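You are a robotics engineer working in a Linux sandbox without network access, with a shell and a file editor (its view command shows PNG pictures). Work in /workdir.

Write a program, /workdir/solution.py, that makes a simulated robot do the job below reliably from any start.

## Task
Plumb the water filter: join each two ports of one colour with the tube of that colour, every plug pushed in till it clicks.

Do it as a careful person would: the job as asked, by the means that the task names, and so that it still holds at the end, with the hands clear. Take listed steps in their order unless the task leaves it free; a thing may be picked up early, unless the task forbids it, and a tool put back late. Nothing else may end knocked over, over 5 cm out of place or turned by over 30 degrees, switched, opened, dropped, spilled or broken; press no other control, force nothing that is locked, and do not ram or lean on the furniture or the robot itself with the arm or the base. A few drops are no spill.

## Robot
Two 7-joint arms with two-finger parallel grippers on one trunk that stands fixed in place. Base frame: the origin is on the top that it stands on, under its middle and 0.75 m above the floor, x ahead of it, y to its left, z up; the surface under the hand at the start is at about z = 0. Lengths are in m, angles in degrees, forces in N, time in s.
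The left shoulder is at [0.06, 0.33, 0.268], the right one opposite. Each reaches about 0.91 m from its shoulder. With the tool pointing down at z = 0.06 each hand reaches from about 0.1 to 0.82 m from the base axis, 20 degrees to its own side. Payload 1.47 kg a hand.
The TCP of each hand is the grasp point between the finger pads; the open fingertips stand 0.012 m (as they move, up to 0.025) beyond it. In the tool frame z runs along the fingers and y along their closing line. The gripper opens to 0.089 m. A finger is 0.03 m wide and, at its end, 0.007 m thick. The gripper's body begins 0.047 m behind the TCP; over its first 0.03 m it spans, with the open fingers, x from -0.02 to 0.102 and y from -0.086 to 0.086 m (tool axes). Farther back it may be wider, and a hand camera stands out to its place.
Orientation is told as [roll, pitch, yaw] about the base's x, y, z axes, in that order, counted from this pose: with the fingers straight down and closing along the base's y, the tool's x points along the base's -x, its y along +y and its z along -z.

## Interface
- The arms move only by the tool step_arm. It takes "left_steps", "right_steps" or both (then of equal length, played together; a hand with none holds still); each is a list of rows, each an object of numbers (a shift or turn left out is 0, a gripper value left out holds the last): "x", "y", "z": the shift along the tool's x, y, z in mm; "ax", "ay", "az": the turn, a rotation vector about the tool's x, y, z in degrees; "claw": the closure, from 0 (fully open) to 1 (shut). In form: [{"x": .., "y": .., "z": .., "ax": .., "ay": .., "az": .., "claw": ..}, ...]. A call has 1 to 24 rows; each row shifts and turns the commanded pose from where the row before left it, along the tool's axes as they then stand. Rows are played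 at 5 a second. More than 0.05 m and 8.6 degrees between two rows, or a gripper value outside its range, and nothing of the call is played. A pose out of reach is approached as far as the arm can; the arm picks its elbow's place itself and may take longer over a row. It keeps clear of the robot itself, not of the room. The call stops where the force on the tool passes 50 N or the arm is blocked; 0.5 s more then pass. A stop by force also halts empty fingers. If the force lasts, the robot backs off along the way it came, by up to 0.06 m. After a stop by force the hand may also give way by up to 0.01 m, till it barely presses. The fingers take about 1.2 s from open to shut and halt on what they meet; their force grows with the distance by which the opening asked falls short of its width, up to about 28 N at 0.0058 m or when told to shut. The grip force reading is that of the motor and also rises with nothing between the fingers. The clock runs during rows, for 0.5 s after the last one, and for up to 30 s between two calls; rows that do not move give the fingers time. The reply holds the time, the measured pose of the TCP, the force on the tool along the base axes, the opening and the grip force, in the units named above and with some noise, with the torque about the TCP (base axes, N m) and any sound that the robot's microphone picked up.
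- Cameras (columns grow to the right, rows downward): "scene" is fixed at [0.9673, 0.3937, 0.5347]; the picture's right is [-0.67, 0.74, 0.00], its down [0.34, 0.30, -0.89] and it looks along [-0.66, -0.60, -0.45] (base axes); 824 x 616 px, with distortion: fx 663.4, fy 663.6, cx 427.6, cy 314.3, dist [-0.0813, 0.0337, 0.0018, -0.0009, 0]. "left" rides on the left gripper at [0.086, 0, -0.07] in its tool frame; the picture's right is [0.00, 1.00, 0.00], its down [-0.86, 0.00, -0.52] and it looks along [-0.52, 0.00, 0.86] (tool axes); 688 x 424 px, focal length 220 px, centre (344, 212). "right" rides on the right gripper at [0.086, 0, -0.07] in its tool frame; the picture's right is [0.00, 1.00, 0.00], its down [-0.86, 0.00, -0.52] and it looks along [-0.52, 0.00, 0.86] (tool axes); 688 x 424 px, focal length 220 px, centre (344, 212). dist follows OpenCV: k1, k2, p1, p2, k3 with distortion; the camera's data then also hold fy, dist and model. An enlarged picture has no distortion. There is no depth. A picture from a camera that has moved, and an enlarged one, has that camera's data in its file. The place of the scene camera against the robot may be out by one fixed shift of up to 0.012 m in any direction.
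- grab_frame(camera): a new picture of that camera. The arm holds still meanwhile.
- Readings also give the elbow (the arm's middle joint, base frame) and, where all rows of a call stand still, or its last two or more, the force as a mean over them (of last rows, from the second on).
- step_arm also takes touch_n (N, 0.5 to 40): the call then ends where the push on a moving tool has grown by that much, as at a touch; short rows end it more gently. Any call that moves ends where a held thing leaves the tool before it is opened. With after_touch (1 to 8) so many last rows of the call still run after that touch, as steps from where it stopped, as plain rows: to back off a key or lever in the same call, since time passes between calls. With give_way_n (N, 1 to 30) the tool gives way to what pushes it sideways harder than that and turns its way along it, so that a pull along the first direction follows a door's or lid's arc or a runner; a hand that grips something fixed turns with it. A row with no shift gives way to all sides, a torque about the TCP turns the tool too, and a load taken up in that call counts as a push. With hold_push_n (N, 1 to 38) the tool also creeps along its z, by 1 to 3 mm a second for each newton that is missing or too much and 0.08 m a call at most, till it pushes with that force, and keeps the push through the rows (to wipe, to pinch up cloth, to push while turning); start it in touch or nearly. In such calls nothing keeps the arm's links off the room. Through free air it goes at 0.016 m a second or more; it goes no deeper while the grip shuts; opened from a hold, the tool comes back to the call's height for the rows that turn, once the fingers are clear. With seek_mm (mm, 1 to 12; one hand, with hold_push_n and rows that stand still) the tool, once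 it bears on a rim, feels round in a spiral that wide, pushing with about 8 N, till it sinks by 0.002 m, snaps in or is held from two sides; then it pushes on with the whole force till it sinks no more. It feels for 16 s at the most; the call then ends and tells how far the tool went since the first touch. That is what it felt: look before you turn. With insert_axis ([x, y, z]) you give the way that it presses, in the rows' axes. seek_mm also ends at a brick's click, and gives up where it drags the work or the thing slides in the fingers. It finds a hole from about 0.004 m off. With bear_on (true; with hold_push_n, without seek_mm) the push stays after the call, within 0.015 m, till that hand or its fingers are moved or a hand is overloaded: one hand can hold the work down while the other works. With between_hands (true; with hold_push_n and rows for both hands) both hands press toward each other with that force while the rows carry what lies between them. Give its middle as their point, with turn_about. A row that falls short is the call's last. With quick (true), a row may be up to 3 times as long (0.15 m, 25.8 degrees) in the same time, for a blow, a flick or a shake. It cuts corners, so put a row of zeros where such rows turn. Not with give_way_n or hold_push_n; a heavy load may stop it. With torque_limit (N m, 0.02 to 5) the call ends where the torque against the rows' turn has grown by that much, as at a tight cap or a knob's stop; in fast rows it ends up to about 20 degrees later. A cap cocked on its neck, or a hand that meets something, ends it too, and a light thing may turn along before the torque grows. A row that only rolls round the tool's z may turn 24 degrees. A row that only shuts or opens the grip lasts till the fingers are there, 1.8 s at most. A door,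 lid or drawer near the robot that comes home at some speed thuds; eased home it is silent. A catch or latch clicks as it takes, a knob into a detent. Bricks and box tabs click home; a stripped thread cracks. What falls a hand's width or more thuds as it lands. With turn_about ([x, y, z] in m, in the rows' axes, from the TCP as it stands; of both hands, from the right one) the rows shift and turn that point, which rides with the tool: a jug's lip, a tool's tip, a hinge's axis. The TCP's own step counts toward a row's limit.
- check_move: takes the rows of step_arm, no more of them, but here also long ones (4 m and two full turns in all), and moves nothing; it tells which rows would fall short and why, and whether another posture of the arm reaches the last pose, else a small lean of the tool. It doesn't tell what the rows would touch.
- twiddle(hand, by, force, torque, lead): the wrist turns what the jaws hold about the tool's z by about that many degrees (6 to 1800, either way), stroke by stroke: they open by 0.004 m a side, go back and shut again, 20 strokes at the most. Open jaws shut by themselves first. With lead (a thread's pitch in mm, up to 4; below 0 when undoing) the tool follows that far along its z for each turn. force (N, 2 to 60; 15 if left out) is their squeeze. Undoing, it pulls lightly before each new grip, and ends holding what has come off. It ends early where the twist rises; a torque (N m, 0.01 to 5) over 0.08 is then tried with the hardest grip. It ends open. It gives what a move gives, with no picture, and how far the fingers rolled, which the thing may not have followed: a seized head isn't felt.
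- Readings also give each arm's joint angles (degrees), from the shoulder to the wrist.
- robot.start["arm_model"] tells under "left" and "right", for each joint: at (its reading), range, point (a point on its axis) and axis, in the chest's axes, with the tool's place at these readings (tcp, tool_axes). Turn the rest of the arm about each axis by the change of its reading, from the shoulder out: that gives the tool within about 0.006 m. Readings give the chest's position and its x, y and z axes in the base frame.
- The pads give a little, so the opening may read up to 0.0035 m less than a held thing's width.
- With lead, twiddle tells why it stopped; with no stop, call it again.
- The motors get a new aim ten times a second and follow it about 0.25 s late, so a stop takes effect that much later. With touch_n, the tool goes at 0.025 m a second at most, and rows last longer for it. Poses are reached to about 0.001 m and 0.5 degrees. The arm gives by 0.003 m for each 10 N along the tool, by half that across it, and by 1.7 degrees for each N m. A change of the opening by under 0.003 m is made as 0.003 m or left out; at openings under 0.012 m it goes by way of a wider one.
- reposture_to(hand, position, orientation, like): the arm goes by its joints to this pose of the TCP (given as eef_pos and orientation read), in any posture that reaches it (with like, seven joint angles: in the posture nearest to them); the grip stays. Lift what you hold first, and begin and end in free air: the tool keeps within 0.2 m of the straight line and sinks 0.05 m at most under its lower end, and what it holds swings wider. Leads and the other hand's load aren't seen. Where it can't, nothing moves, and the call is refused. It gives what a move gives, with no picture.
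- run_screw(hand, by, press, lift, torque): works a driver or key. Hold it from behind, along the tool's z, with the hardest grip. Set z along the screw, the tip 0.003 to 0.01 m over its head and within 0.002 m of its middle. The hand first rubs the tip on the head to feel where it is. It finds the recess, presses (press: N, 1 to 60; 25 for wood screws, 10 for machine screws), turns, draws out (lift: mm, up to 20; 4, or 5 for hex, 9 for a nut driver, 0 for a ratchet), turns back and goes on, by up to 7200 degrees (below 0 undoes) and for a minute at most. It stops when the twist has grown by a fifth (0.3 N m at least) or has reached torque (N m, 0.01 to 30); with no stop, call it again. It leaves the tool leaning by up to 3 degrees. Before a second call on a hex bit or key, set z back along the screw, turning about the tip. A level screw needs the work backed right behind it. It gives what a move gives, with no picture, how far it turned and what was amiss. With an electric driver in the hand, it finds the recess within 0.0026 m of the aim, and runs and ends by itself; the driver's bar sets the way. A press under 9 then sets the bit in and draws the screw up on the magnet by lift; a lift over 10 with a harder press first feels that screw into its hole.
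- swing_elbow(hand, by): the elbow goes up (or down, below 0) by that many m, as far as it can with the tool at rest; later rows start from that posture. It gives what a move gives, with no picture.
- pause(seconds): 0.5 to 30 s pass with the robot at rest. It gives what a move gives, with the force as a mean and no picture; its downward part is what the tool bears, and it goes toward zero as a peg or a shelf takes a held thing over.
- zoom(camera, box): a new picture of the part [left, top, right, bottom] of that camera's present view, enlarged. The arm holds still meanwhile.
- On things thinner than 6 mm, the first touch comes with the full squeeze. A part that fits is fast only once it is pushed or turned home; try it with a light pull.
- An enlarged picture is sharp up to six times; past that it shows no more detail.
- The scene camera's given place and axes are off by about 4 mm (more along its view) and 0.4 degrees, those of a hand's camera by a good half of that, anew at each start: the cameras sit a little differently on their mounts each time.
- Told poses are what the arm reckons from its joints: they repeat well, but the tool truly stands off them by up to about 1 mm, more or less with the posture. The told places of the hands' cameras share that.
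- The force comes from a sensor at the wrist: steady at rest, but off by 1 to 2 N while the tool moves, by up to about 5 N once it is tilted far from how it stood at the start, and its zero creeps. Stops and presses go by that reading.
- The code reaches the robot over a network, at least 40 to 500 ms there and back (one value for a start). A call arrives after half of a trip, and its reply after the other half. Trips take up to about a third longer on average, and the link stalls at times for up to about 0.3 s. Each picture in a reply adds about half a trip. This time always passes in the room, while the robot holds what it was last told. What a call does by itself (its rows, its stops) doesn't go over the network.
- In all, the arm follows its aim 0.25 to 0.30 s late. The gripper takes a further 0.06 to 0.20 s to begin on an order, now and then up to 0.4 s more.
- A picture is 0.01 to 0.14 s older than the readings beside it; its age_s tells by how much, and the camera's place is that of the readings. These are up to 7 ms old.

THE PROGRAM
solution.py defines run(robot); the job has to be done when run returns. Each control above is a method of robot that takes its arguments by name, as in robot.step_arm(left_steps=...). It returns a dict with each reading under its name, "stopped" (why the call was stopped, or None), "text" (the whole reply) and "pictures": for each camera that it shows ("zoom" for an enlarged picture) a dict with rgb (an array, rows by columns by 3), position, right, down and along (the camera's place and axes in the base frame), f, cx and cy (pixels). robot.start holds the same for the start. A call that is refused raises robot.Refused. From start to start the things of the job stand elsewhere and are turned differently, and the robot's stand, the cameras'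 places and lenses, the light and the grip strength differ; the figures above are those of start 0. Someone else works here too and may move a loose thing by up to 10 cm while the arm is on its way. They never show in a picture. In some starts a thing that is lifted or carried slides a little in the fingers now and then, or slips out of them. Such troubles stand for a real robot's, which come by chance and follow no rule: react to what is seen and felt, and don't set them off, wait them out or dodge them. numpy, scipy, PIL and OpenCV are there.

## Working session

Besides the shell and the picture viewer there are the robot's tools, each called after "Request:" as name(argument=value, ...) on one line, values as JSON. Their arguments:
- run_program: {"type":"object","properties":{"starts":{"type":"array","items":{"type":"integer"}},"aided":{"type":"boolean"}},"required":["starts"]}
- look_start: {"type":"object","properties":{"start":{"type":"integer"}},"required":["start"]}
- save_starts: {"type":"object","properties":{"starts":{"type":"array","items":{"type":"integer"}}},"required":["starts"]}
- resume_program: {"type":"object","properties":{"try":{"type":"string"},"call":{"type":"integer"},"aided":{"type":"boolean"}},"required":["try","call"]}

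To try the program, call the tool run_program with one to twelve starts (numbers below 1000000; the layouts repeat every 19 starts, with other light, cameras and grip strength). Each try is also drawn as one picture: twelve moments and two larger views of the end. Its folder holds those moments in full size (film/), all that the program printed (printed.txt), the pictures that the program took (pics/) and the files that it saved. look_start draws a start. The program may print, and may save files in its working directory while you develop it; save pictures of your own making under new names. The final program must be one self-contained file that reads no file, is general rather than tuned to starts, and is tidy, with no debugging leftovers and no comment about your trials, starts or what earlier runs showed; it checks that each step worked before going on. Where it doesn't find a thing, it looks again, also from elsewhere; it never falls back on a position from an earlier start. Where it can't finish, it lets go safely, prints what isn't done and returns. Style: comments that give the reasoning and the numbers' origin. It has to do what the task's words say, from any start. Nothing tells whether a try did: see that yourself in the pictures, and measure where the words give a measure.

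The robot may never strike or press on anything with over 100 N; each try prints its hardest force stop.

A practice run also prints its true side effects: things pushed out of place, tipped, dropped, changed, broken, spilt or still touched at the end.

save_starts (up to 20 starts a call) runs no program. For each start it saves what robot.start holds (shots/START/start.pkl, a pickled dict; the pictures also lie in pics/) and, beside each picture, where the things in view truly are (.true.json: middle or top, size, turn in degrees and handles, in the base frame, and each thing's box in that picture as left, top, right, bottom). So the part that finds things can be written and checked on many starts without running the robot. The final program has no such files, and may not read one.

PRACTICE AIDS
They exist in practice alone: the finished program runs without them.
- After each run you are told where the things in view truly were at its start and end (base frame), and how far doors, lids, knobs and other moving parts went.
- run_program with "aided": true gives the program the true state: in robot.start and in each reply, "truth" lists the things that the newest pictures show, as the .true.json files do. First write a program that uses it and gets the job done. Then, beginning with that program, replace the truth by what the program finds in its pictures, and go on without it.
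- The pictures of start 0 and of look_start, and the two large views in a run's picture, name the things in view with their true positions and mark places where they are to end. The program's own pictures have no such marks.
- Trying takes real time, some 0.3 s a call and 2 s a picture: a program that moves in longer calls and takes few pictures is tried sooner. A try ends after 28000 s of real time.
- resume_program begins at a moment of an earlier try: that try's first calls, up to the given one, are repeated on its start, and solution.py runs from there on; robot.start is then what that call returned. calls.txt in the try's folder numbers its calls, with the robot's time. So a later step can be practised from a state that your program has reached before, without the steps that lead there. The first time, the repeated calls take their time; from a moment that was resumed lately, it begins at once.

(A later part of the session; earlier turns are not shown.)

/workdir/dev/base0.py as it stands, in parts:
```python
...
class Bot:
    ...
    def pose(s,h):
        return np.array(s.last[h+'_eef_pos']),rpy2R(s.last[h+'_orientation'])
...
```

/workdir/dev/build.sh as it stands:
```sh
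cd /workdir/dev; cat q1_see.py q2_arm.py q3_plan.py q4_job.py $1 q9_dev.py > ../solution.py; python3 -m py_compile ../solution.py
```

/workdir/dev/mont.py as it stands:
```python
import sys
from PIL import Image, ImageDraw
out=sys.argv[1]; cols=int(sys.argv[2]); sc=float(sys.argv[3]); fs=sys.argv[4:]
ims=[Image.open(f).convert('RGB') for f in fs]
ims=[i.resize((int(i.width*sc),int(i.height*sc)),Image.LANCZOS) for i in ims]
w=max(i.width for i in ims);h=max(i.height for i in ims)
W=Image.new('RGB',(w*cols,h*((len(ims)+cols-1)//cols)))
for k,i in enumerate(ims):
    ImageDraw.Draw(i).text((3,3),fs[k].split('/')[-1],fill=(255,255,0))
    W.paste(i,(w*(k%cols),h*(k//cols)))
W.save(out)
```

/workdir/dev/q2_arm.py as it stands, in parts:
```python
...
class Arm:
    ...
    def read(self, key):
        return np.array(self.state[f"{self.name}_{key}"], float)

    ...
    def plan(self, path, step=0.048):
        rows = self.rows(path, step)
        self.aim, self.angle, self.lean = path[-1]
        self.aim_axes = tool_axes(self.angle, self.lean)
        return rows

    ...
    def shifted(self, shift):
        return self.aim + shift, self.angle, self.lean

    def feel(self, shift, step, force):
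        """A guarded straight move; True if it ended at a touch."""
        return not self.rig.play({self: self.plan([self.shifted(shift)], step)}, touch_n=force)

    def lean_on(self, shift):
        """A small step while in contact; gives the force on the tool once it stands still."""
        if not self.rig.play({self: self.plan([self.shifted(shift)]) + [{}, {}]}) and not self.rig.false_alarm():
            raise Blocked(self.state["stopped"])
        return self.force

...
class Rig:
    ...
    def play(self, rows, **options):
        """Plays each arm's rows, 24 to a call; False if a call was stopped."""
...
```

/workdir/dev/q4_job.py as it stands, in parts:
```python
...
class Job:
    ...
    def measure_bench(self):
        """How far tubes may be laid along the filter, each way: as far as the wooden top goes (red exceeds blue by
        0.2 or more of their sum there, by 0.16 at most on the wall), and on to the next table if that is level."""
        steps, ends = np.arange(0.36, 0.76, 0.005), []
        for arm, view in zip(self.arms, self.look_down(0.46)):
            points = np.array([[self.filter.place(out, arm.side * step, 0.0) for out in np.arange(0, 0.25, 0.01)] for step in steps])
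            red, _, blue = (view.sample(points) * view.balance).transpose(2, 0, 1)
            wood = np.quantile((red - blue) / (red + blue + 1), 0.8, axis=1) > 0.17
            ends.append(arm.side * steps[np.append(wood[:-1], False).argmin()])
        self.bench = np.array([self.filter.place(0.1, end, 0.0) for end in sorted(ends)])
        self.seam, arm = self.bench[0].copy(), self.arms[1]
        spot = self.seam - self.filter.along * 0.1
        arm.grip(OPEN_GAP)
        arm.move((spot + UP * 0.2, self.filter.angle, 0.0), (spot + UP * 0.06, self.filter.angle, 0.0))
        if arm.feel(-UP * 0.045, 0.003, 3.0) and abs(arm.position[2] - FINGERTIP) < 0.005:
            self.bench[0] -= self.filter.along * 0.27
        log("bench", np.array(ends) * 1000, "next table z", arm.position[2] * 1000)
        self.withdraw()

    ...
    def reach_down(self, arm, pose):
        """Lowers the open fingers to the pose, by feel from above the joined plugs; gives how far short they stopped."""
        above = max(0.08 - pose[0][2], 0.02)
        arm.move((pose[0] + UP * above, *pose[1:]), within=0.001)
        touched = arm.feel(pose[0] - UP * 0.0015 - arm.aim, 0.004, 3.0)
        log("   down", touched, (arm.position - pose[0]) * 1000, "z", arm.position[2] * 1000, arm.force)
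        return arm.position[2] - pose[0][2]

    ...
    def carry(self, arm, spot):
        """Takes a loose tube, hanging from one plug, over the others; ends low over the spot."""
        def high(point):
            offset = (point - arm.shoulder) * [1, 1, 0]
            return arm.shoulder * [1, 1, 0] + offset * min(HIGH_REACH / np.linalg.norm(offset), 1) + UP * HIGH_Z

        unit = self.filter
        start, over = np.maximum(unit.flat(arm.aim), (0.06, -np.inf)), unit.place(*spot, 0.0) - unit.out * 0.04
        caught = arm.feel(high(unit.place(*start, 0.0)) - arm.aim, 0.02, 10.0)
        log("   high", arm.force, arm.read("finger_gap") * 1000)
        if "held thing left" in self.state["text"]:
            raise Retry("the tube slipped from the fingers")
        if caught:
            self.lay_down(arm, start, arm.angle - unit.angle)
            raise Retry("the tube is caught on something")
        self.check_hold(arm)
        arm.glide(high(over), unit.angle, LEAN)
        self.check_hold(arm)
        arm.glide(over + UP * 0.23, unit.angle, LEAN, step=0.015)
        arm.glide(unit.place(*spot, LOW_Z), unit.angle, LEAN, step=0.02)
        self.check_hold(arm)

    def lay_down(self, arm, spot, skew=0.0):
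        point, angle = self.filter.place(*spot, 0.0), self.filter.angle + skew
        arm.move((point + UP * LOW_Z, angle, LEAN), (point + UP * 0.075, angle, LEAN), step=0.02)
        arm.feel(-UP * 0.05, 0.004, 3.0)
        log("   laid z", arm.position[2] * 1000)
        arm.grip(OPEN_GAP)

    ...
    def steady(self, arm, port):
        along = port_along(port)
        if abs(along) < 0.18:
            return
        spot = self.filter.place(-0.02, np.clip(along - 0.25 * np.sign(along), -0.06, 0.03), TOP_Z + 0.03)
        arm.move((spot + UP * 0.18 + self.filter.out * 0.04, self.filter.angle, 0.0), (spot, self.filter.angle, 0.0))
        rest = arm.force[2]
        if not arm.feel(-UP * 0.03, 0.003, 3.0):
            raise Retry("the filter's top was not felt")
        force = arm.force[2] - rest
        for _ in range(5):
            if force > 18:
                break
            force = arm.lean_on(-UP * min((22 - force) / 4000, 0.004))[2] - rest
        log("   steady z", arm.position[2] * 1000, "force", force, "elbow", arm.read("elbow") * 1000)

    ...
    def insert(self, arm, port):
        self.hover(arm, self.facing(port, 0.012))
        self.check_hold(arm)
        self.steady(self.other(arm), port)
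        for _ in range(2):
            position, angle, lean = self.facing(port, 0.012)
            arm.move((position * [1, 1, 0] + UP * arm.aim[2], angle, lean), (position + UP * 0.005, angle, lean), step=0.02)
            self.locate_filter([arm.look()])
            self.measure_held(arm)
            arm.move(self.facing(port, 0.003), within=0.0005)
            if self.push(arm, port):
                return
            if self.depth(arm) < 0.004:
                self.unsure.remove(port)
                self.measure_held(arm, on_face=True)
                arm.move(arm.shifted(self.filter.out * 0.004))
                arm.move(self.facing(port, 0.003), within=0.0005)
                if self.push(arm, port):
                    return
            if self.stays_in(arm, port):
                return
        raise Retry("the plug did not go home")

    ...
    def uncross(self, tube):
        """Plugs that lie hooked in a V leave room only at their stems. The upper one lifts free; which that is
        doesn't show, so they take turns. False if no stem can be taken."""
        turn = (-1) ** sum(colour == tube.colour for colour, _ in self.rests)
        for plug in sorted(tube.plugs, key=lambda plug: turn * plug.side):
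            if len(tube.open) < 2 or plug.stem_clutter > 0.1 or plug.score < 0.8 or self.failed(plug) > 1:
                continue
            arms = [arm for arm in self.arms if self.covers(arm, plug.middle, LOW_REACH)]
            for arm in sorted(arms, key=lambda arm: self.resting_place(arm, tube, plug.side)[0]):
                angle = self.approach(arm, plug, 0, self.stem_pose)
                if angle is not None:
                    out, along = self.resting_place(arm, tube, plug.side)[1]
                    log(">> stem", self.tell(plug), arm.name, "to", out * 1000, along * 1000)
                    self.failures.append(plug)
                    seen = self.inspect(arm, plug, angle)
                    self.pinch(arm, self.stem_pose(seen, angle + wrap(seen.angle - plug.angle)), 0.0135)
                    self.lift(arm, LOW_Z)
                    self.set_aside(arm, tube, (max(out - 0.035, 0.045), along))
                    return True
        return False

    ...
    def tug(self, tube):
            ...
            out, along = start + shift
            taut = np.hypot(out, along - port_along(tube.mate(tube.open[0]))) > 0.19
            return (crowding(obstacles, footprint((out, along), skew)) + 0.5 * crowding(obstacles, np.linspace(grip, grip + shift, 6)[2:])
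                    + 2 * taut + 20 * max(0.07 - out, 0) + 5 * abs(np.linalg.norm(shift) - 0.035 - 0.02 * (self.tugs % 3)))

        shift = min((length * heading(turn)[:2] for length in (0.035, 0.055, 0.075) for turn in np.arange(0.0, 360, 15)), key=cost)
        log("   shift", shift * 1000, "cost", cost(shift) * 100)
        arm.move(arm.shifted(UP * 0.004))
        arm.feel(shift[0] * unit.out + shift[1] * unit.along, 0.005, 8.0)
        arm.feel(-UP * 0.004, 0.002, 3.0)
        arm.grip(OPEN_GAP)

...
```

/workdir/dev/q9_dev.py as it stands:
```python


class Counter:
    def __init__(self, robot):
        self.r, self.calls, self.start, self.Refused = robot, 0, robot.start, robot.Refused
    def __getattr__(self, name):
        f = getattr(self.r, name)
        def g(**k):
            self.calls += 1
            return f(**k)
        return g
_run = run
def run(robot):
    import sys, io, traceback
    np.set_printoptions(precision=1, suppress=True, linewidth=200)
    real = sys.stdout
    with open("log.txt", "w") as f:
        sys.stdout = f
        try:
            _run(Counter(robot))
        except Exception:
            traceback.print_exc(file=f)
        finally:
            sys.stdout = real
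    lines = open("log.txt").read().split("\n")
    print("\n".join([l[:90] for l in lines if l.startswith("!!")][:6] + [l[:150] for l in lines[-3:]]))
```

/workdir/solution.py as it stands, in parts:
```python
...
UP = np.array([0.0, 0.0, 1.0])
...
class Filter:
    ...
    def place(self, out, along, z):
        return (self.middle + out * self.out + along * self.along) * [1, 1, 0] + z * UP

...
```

```bash
cd /workdir; grep -v "posture\|filter \[\|green\|red\|orange" runs/020_start25/log.txt | cut -c1-170 | head -130
```

```text
oyygorbgrpbp
left fix [-0.00171, 0.00136, 0.00669, -0.00382, 0.00189, -0.00436] bal [0.962, 1.007, 1.054]
cal [12, 7, 7, 7] rms um 149.0 [282.8  92.   41.3] -3.2
right fix [-0.00171, -0.0, -0.00067, 0.00357, 0.00145, -0.00059] bal [0.955, 1.015, 1.064]
cal [12, 5, 8, 6] rms um 99.3 [283.5  91.1  40.5] -3.4
bench [ 670. -540.] next table z 25.2
t=55 call 38 survey
      yellow 1013 under  | y d76 s151 a3 q0.99 c0.10/0.00 r0.0 -1 | y d71 s177 a18 q0.98 c0.07/0.00 r0.0 +1
      blue 837 under  | b d99 s68 a13 q0.98 c0.00/0.00 r0.0 +1 | b d108 s8 a8 q0.99 c0.00/0.00 r0.0 -1
      purple 876 under  | p d116 s298 a-2 q0.95 c0.35/0.01 r0.0 +1 | p d131 s311 a-37 q0.95 c0.30/0.00 r0.0 -1
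   order p9 b6 r8 g3 o4 y2
>> y d71 s177 a18 q0.98 right cost 0.45 to [  85.  -440.3]
   close y d73 s178 a19 q0.98 z 5.7 pitch 0.0 seen [93.3 88.9] clutter 5.5
   down True [ 0.2 -0.4  8. ] z 32.2 [0.1 0.  0.1]
!! a finger came down on something
t=82 call 55 survey
      yellow 966 under  | y d71 s177 a18 q0.98 c0.03/0.00 r0.0 +1 | y d77 s150 a3 q0.97 c0.04/0.00 r0.0 -1
      blue 838 under  | b d98 s67 a8 q0.96 c0.00/0.00 r0.0 +1 | b d108 s6 a8 q0.98 c0.00/0.00 r0.0 -1
      purple 859 under  | p d117 s296 a-2 q0.95 c0.32/0.00 r0.0 +1 | p d126 s314 a-37 q0.95 c0.40/0.00 r0.0 -1
   order p9 b6 r8 g3 o0 y1
>> y d77 s150 a3 q0.97 right cost 0.28 to [  85.  -570.2]
   close y d79 s150 a3 q0.98 z 6.2 pitch 0.7 seen [95. 78.] clutter 2.9
   down True [ 1.  -0.6  1. ] z 25.7 [-0.2  0.2  0.6]
   gap 14.7 held [-5.9 -0.7 20.1] [-0.2  0.   0.5]
   high [ 0.   0.  -0.2] 14.7
   laid z 26.3
t=146 call 82 survey
      yellow 939 under  | y d85 s-499 a-7 q0.98 c0.00/0.00 r0.0 +1 | y d77 s-571 a-2 q0.99 c0.00/0.00 r0.0 -1
      blue 845 under  | b d98 s67 a8 q0.98 c0.00/0.00 r0.0 +1 | b d109 s8 a8 q0.98 c0.00/0.00 r0.0 -1
      purple 867 under  | p d117 s296 a-2 q0.95 c0.32/0.01 r0.0 +1 | p d128 s315 a-37 q0.94 c0.39/0.01 r0.0 -1
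   order p9 b6 r8 g3 o0 y2
>> stem p d128 s315 a-37 q0.94 left to 85.0 199.9
   close p d131 s312 a-40 q0.92 z 10.7 pitch -4.8 seen [92.5 84.6] clutter 33.9
   down True [ 0.1  0.6 -0. ] z 25.5 [ 0.1  0.3 -0.1]
   gap 6.1
   high [ 0.6  0.2 -0.7] 6.1
   laid z 27.9
t=202 call 109 survey
      yellow 945 under  | y d86 s-500 a-7 q0.96 c0.00/0.00 r0.0 +1 | y d78 s-571 a-2 q0.98 c0.00/0.00 r0.0 -1
      blue 831 under  | b d99 s68 a13 q0.98 c0.00/0.00 r0.0 +1 | b d109 s8 a8 q0.99 c0.01/0.00 r0.0 -1
      purple 848 under  | p d85 s179 a38 q0.95 c0.34/0.00 r0.0 +1 | p d79 s199 a-2 q0.94 c0.37/0.01 r0.0 -1
   order p9 b10 r8 g3 o0 y2
>> stem p d79 s199 a-2 q0.94 left to 85.0 169.6
   close p d84 s200 a-2 q0.88 z 11.2 pitch -5.4 seen [88.7 84. ] clutter 35.5
   down True [0.8 0.  0.1] z 25.6 [ 0.   0.  -0.4]
   gap 6.4
   high [ 0.6  0.  -0.9] 6.1
   laid z 27.6
t=257 call 136 survey
      yellow 944 under  | y d84 s-499 a-7 q0.98 c0.00/0.00 r0.0 +1 | y d76 s-572 a-2 q0.98 c0.00/0.00 r0.0 -1
      blue 826 under  | b d97 s68 a13 q0.97 c0.00/0.00 r0.0 +1 | b d107 s8 a13 q0.97 c0.00/0.00 r0.0 -1
      purple 843 under  | p d78 s169 a3 q0.95 c0.40/0.00 r0.0 -1 | p d83 s149 a38 q0.95 c0.37/0.00 r0.0 +1
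   order p9 b6 r8 g3 o0 y2
>> stem p d78 s169 a3 q0.95 left to 85.0 239.8
   close p d81 s170 a-3 q0.90 z 10.6 pitch -6.3 seen [87.3 80.8] clutter 33.4
   down True [ 0.7 -0.8 -0.2] z 25.3 [ 0.5 -0.3  0.6]
   gap 6.4
   high [ 0.7 -0.1 -1.1] 6.1
   laid z 27.6
t=312 call 163 survey
      yellow 939 under  | y d85 s-500 a-7 q0.97 c0.00/0.00 r0.0 +1 | y d77 s-570 a-2 q0.96 c0.00/0.00 r0.0 -1
      blue 837 under  | b d96 s67 a13 q0.96 c0.00/0.00 r0.0 +1 | b d109 s7 a8 q0.98 c0.00/0.00 r0.0 -1
      purple 874 under  | p d84 s221 a38 q0.95 c0.39/0.00 r0.0 +1 | p d79 s240 a3 q0.93 c0.38/0.00 r0.0 -1
   order p9 b6 r8 g3 o4 y2
>> stem p d79 s240 a3 q0.93 left to 85.0 129.7
   close p d83 s241 a-3 q0.90 z 11.0 pitch -5.5 seen [86.2 83.2] clutter 37.3
   off [array([ 0.6, -1.2, -0.4])]
   down True [-0.2  0.8 -0. ] z 25.5 [ 0.4 -0.3  0.4]
   gap 6.4
   high [ 0.4 -0.3 -1. ] 6.1
   laid z 27.5
t=370 call 191 survey
      yellow 944 under  | y d85 s-499 a-7 q0.98 c0.00/0.00 r0.0 +1 | y d78 s-571 a-2 q0.98 c0.00/0.00 r0.0 -1
      blue 843 under  | b d97 s67 a8 q0.97 c0.00/0.00 r0.0 +1 | b d108 s8 a8 q0.98 c0.00/0.00 r0.0 -1
      purple 851 under  | p d84 s109 a38 q0.95 c0.36/0.00 r0.0 +1 | p d79 s128 a3 q0.93 c0.39/0.00 r0.0 -1
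   order p9 b6 r8 g3 o0 y2
>> stem p d79 s128 a3 q0.93 left to 85.0 279.8
   close p d84 s130 a-2 q0.89 z 11.4 pitch -6.5 seen [89.4 78.9] clutter 32.1
   down True [-0.4 -0.5 -0. ] z 25.5 [ 0.5 -0.4 -0.4]
   gap 6.4
   high [ 0.8 -0.7 -1. ] 6.1
   laid z 29.2
t=426 call 218 survey
      yellow 953 under  | y d87 s-500 a-7 q0.97 c0.00/0.00 r0.0 +1 | y d77 s-570 a-2 q0.96 c0.00/0.00 r0.0 -1
      blue 841 under  | b d98 s68 a13 q0.97 c0.00/0.00 r0.0 +1 | b d109 s7 a8 q0.99 c0.01/0.00 r0.0 -1
      purple 877 under  | p d85 s262 a38 q0.94 c0.35/0.00 r0.0 +1 | p d78 s280 a-2 q0.91 c0.37/0.00 r0.0 -1
   order p9 b10 r8 g3 o4 y2
>> stem p d78 s280 a-2 q0.91 left to 85.0 319.6
   close p d83 s280 a-3 q0.87 z 11.6 pitch -6.5 seen [86.5 81.3] clutter 35.2
   down True [ 0.5 -0.1 -0. ] z 25.5 [ 0.  -0.5 -0.1]
   gap 6.4
   high [ 0.6 -0.4 -1.2] 6.1
   laid z 27.6
t=480 call 245 survey
      yellow 940 under  | y d85 s-500 a-7 q0.97 c0.00/0.00 r0.0 +1 | y d77 s-570 a-2 q0.96 c0.00/0.00 r0.0 -1
      blue 838 under  | b d98 s67 a8 q0.96 c0.00/0.00 r0.0 +1 | b d109 s7 a8 q0.99 c0.00/0.00 r0.0 -1
      purple 862 under  | p d85 s300 a38 q0.92 c0.38/0.00 r0.0 +1 | p d78 s320 a3 q0.93 c0.38/0.00 r0.0 -1
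   order b10 r8 g3 o0 y2 p9
>> b d98 s67 a8 q0.96 left cost -0.35 to 10
   close b d99 s69 a9 q0.91 z 7.3 pitch 1.1 seen [96.7 68.7] clutter 0.2
   down True [ 0.4 -0.   0.3] z 26.2 [ 0.4 -0.8 -0.6]
   gap 15.2 held [-5.3 -0.1 19.2] [ 0.6 -0.6 -0.5]
   landing 60.0 161.0 crowd 0.0
   high [ 1.1 -0.4 -1.6] 14.7
   steady z 91.8 force 18.9 elbow [ 120.9 -227.   541.1]
   in hand [-5.1 -1.2 19.3] tip moved [ 0.3  1.1 -0.2] match 92 gap 14.7
   off [array([ 0.6, -1.5,  0.2])]
   off [array([0.3, 1. , 0.1])]
Traceback (most recent call last):
  File "solution.py", line 1461, in run
    _run(Counter(robot))
    ~~~~^^^^^^^^^^^^^^^^
  File "solution.py", line 1441, in run
    Job(robot).plumb()
    ~~~~~~~~~~~~~~~~^^
  File "solution.py", line 1423, in plumb
    if self.advance():
       ~~~~~~~~~~~~^^
  File "solution.py", line 1412, in advance
    if not (self.move_tube(tube, port) or self.uncross(tube)):
            ~~~~~~~~~~~~~~^^^^^^^^^^^^
  File "solution.py", line 1277, in move_tube
    self.join(arm, tube, port)
    ~~~~~~~~~^^^^^^^^^^^^^^^^^
  File "solution.py", line 1302, in join
    self.insert(arm, port)
    ~~~~~~~~~~~^^^^^^^^^^^
  File "solution.py", line 1199, in insert
    if self.push(arm, port):
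       ~~~~~~~~~^^^^^^^^^^^
```

```bash
cd /workdir; sed -n 64,84p runs/020_start32/calls.txt | cut -c1-220; ls runs/020_start32/pics/*.png | sed -n 24,44p | tr '\n' ' '; ls runs/020_start32/film
```

```text
64 109.5 s zoom
65 109.7 s zoom
66 112.5 s check_move
67 114.2 s step_arm
68 116.0 s step_arm
69 116.1 s zoom
70 117.2 s step_arm
71 117.3 s zoom
72 119.0 s step_arm
73 122.7 s step_arm
74 124.1 s step_arm
75 125.6 s step_arm
76 127.0 s step_arm
77 128.3 s step_arm
78 130.1 s step_arm
79 131.3 s step_arm
80 133.2 s step_arm
81 133.3 s zoom
82 133.5 s zoom
83 136.0 s step_arm
84 136.1 s zoom
runs/020_start32/pics/078_zoom.png runs/020_start32/pics/080_zoom.png runs/020_start32/pics/081_zoom.png runs/020_start32/pics/086_zoom.png runs/020_start32/pics/088_zoom.png runs/020_start32/pics/101_zoom.png runs/020_start32/pics/102_zoom.png runs/020_start32/pics/104_zoom.png runs/020_start32/pics/105_zoom.png runs/020_start32/pics/110_zoom.png runs/020_start32/pics/112_zoom.png runs/020_start32/pics/132_zoom.png runs/020_start32/pics/133_zoom.png runs/020_start32/pics/135_zoom.png runs/020_start32/pics/136_zoom.png runs/020_start32/pics/141_zoom.png runs/020_start32/pics/143_zoom.png runs/020_start32/pics/165_zoom.png runs/020_start32/pics/166_zoom.png runs/020_start32/pics/168_zoom.png runs/020_start32/pics/169_zoom.png 00_0s.png
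01_13s.png
02_29s.png
03_55s.png
04_72s.png
05_99s.png
06_119s.png
07_141s.png
08_172s.png
09_218s.png
10_258s.png
11_293s.png
```

```bash
cd /workdir; python3 dev/mont.py /tmp/m122.png 2 0.8 runs/020_start32/pics/086_zoom.png runs/020_start32/pics/088_zoom.png runs/020_start32/film/06_119s.png runs/020_start32/pics/104_zoom.png
```

```text
(no output)
```

View /tmp/m122.png

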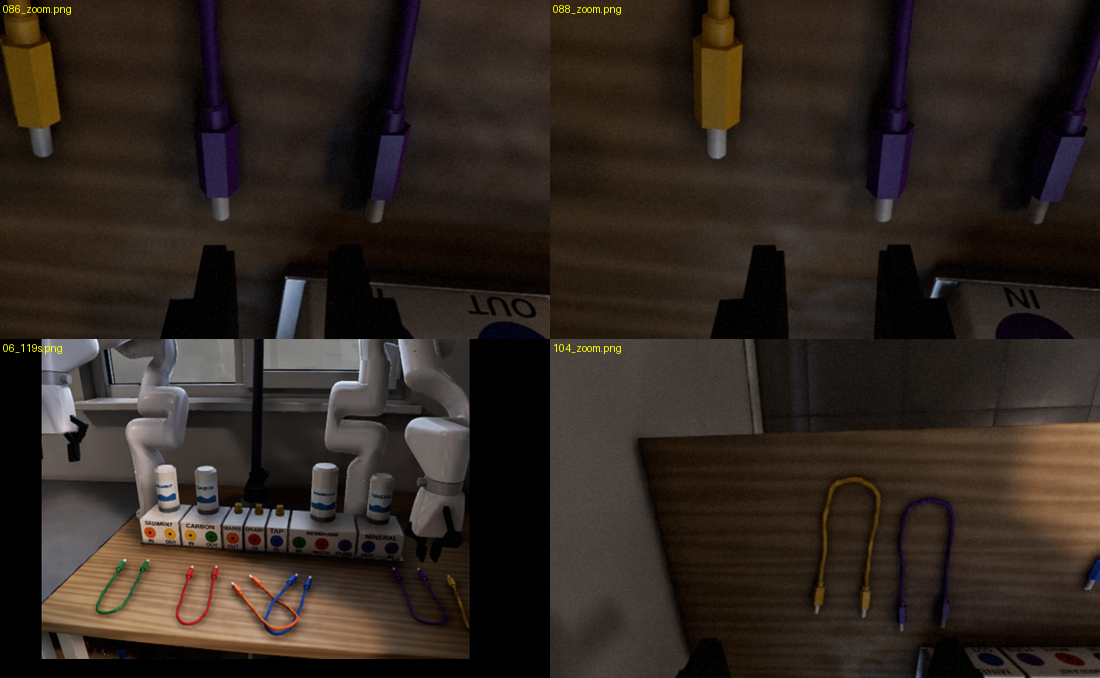

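```bash
cd /workdir; python3 - <<'E'
p='dev/q2_arm.py'; s=open(p).read()
old=s[s.index("    def feel("):s.index("    def lean_on(")]
new='''    def feel(self, shift, force, step=0.004, creep=0.0):
        """A guarded straight move that creeps over its last `creep` m; True if it ended at a touch."""
        near, goal = self.shifted(shift * (1 - creep / np.linalg.norm(shift))), self.shifted(shift)
        return not self.rig.play({self: self.plan([near], step) + self.plan([goal], 0.0015)}, touch_n=force)

'''
s=s.replace(old,new); open(p,'w').write(s)
p='dev/q4_job.py'; s=open(p).read()
for a,b in [("arm.feel(-UP * 0.045, 0.003, 3.0)","arm.feel(-UP * 0.045, 3.0, creep=0.02)"),
("arm.feel(pose[0] - UP * 0.0015 - arm.aim, 0.004, 3.0)","arm.feel(pose[0] - UP * 0.0015 - arm.aim, 3.0, creep=0.006)"),
("arm.feel(high(unit.place(*start, 0.0)) - arm.aim, 0.02, 10.0)","arm.feel(high(unit.place(*start, 0.0)) - arm.aim, 10.0, step=0.02)"),
("arm.feel(-UP * 0.05, 0.004, 3.0)","arm.feel(-UP * 0.05, 3.0, creep=0.009)"),
("arm.feel(-UP * 0.03, 0.003, 3.0)","arm.feel(-UP * 0.03, 3.0, creep=0.018)"),
("arm.feel(shift[0] * unit.out + shift[1] * unit.along, 0.005, 8.0)","arm.feel(shift[0] * unit.out + shift[1] * unit.along, 8.0)"),
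("arm.feel(-UP * 0.004, 0.002, 3.0)","arm.feel(-UP * 0.004, 3.0, creep=0.004)"),
("(max(out - 0.035, 0.045), along))","(max(out, 0.085), along))"),
("within=0.0005","within=0.0008")]:
    assert a in s, a
    s=s.replace(a,b)
open(p,'w').write(s)
E
grep -n "feel(" dev/q*.py | cut -c1-140; sed -n '/def push/,/def relax/p' dev/q4_job.py | grep -n "trace\|clicked"; sh dev/build.sh; python3 -m pyflakes solution.py 2>/dev/null | head
```

```text
dev/q2_arm.py:92:    def feel(self, shift, force, step=0.004, creep=0.0):
dev/q4_job.py:152:        if arm.feel(-UP * 0.045, 3.0, creep=0.02) and abs(arm.position[2] - FINGERTIP) < 0.005:
dev/q4_job.py:341:        touched = arm.feel(pose[0] - UP * 0.0015 - arm.aim, 3.0, creep=0.006)
dev/q4_job.py:381:        caught = arm.feel(high(unit.place(*start, 0.0)) - arm.aim, 10.0, step=0.02)
dev/q4_job.py:398:        arm.feel(-UP * 0.05, 3.0, creep=0.009)
dev/q4_job.py:432:        if not arm.feel(-UP * 0.03, 3.0, creep=0.018):
dev/q4_job.py:700:        arm.feel(shift[0] * unit.out + shift[1] * unit.along, 8.0)
dev/q4_job.py:701:        arm.feel(-UP * 0.004, 3.0, creep=0.004)
5:        rest, force, clicked = arm.lean_on(0 * out), np.zeros(3), False
6:        trace = []  #dev
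11:            clicked |= depth > 0.008 and ("snap" in self.state["text"] or "click" in self.state["text"])
13:            trace.append(f"{depth*1000:.1f}:{force @ out:.0f}" + "*" * bool(clicked))  #dev
14:            if clicked or force @ out > (11 if depth < 0.004 else 18 if snapped else 28) or depth > STEM + 0.007:
16:        log("   push", " ".join(trace), "side", force, "" if clicked else "FAILED")
18:        if clicked:
22:        return clicked
```

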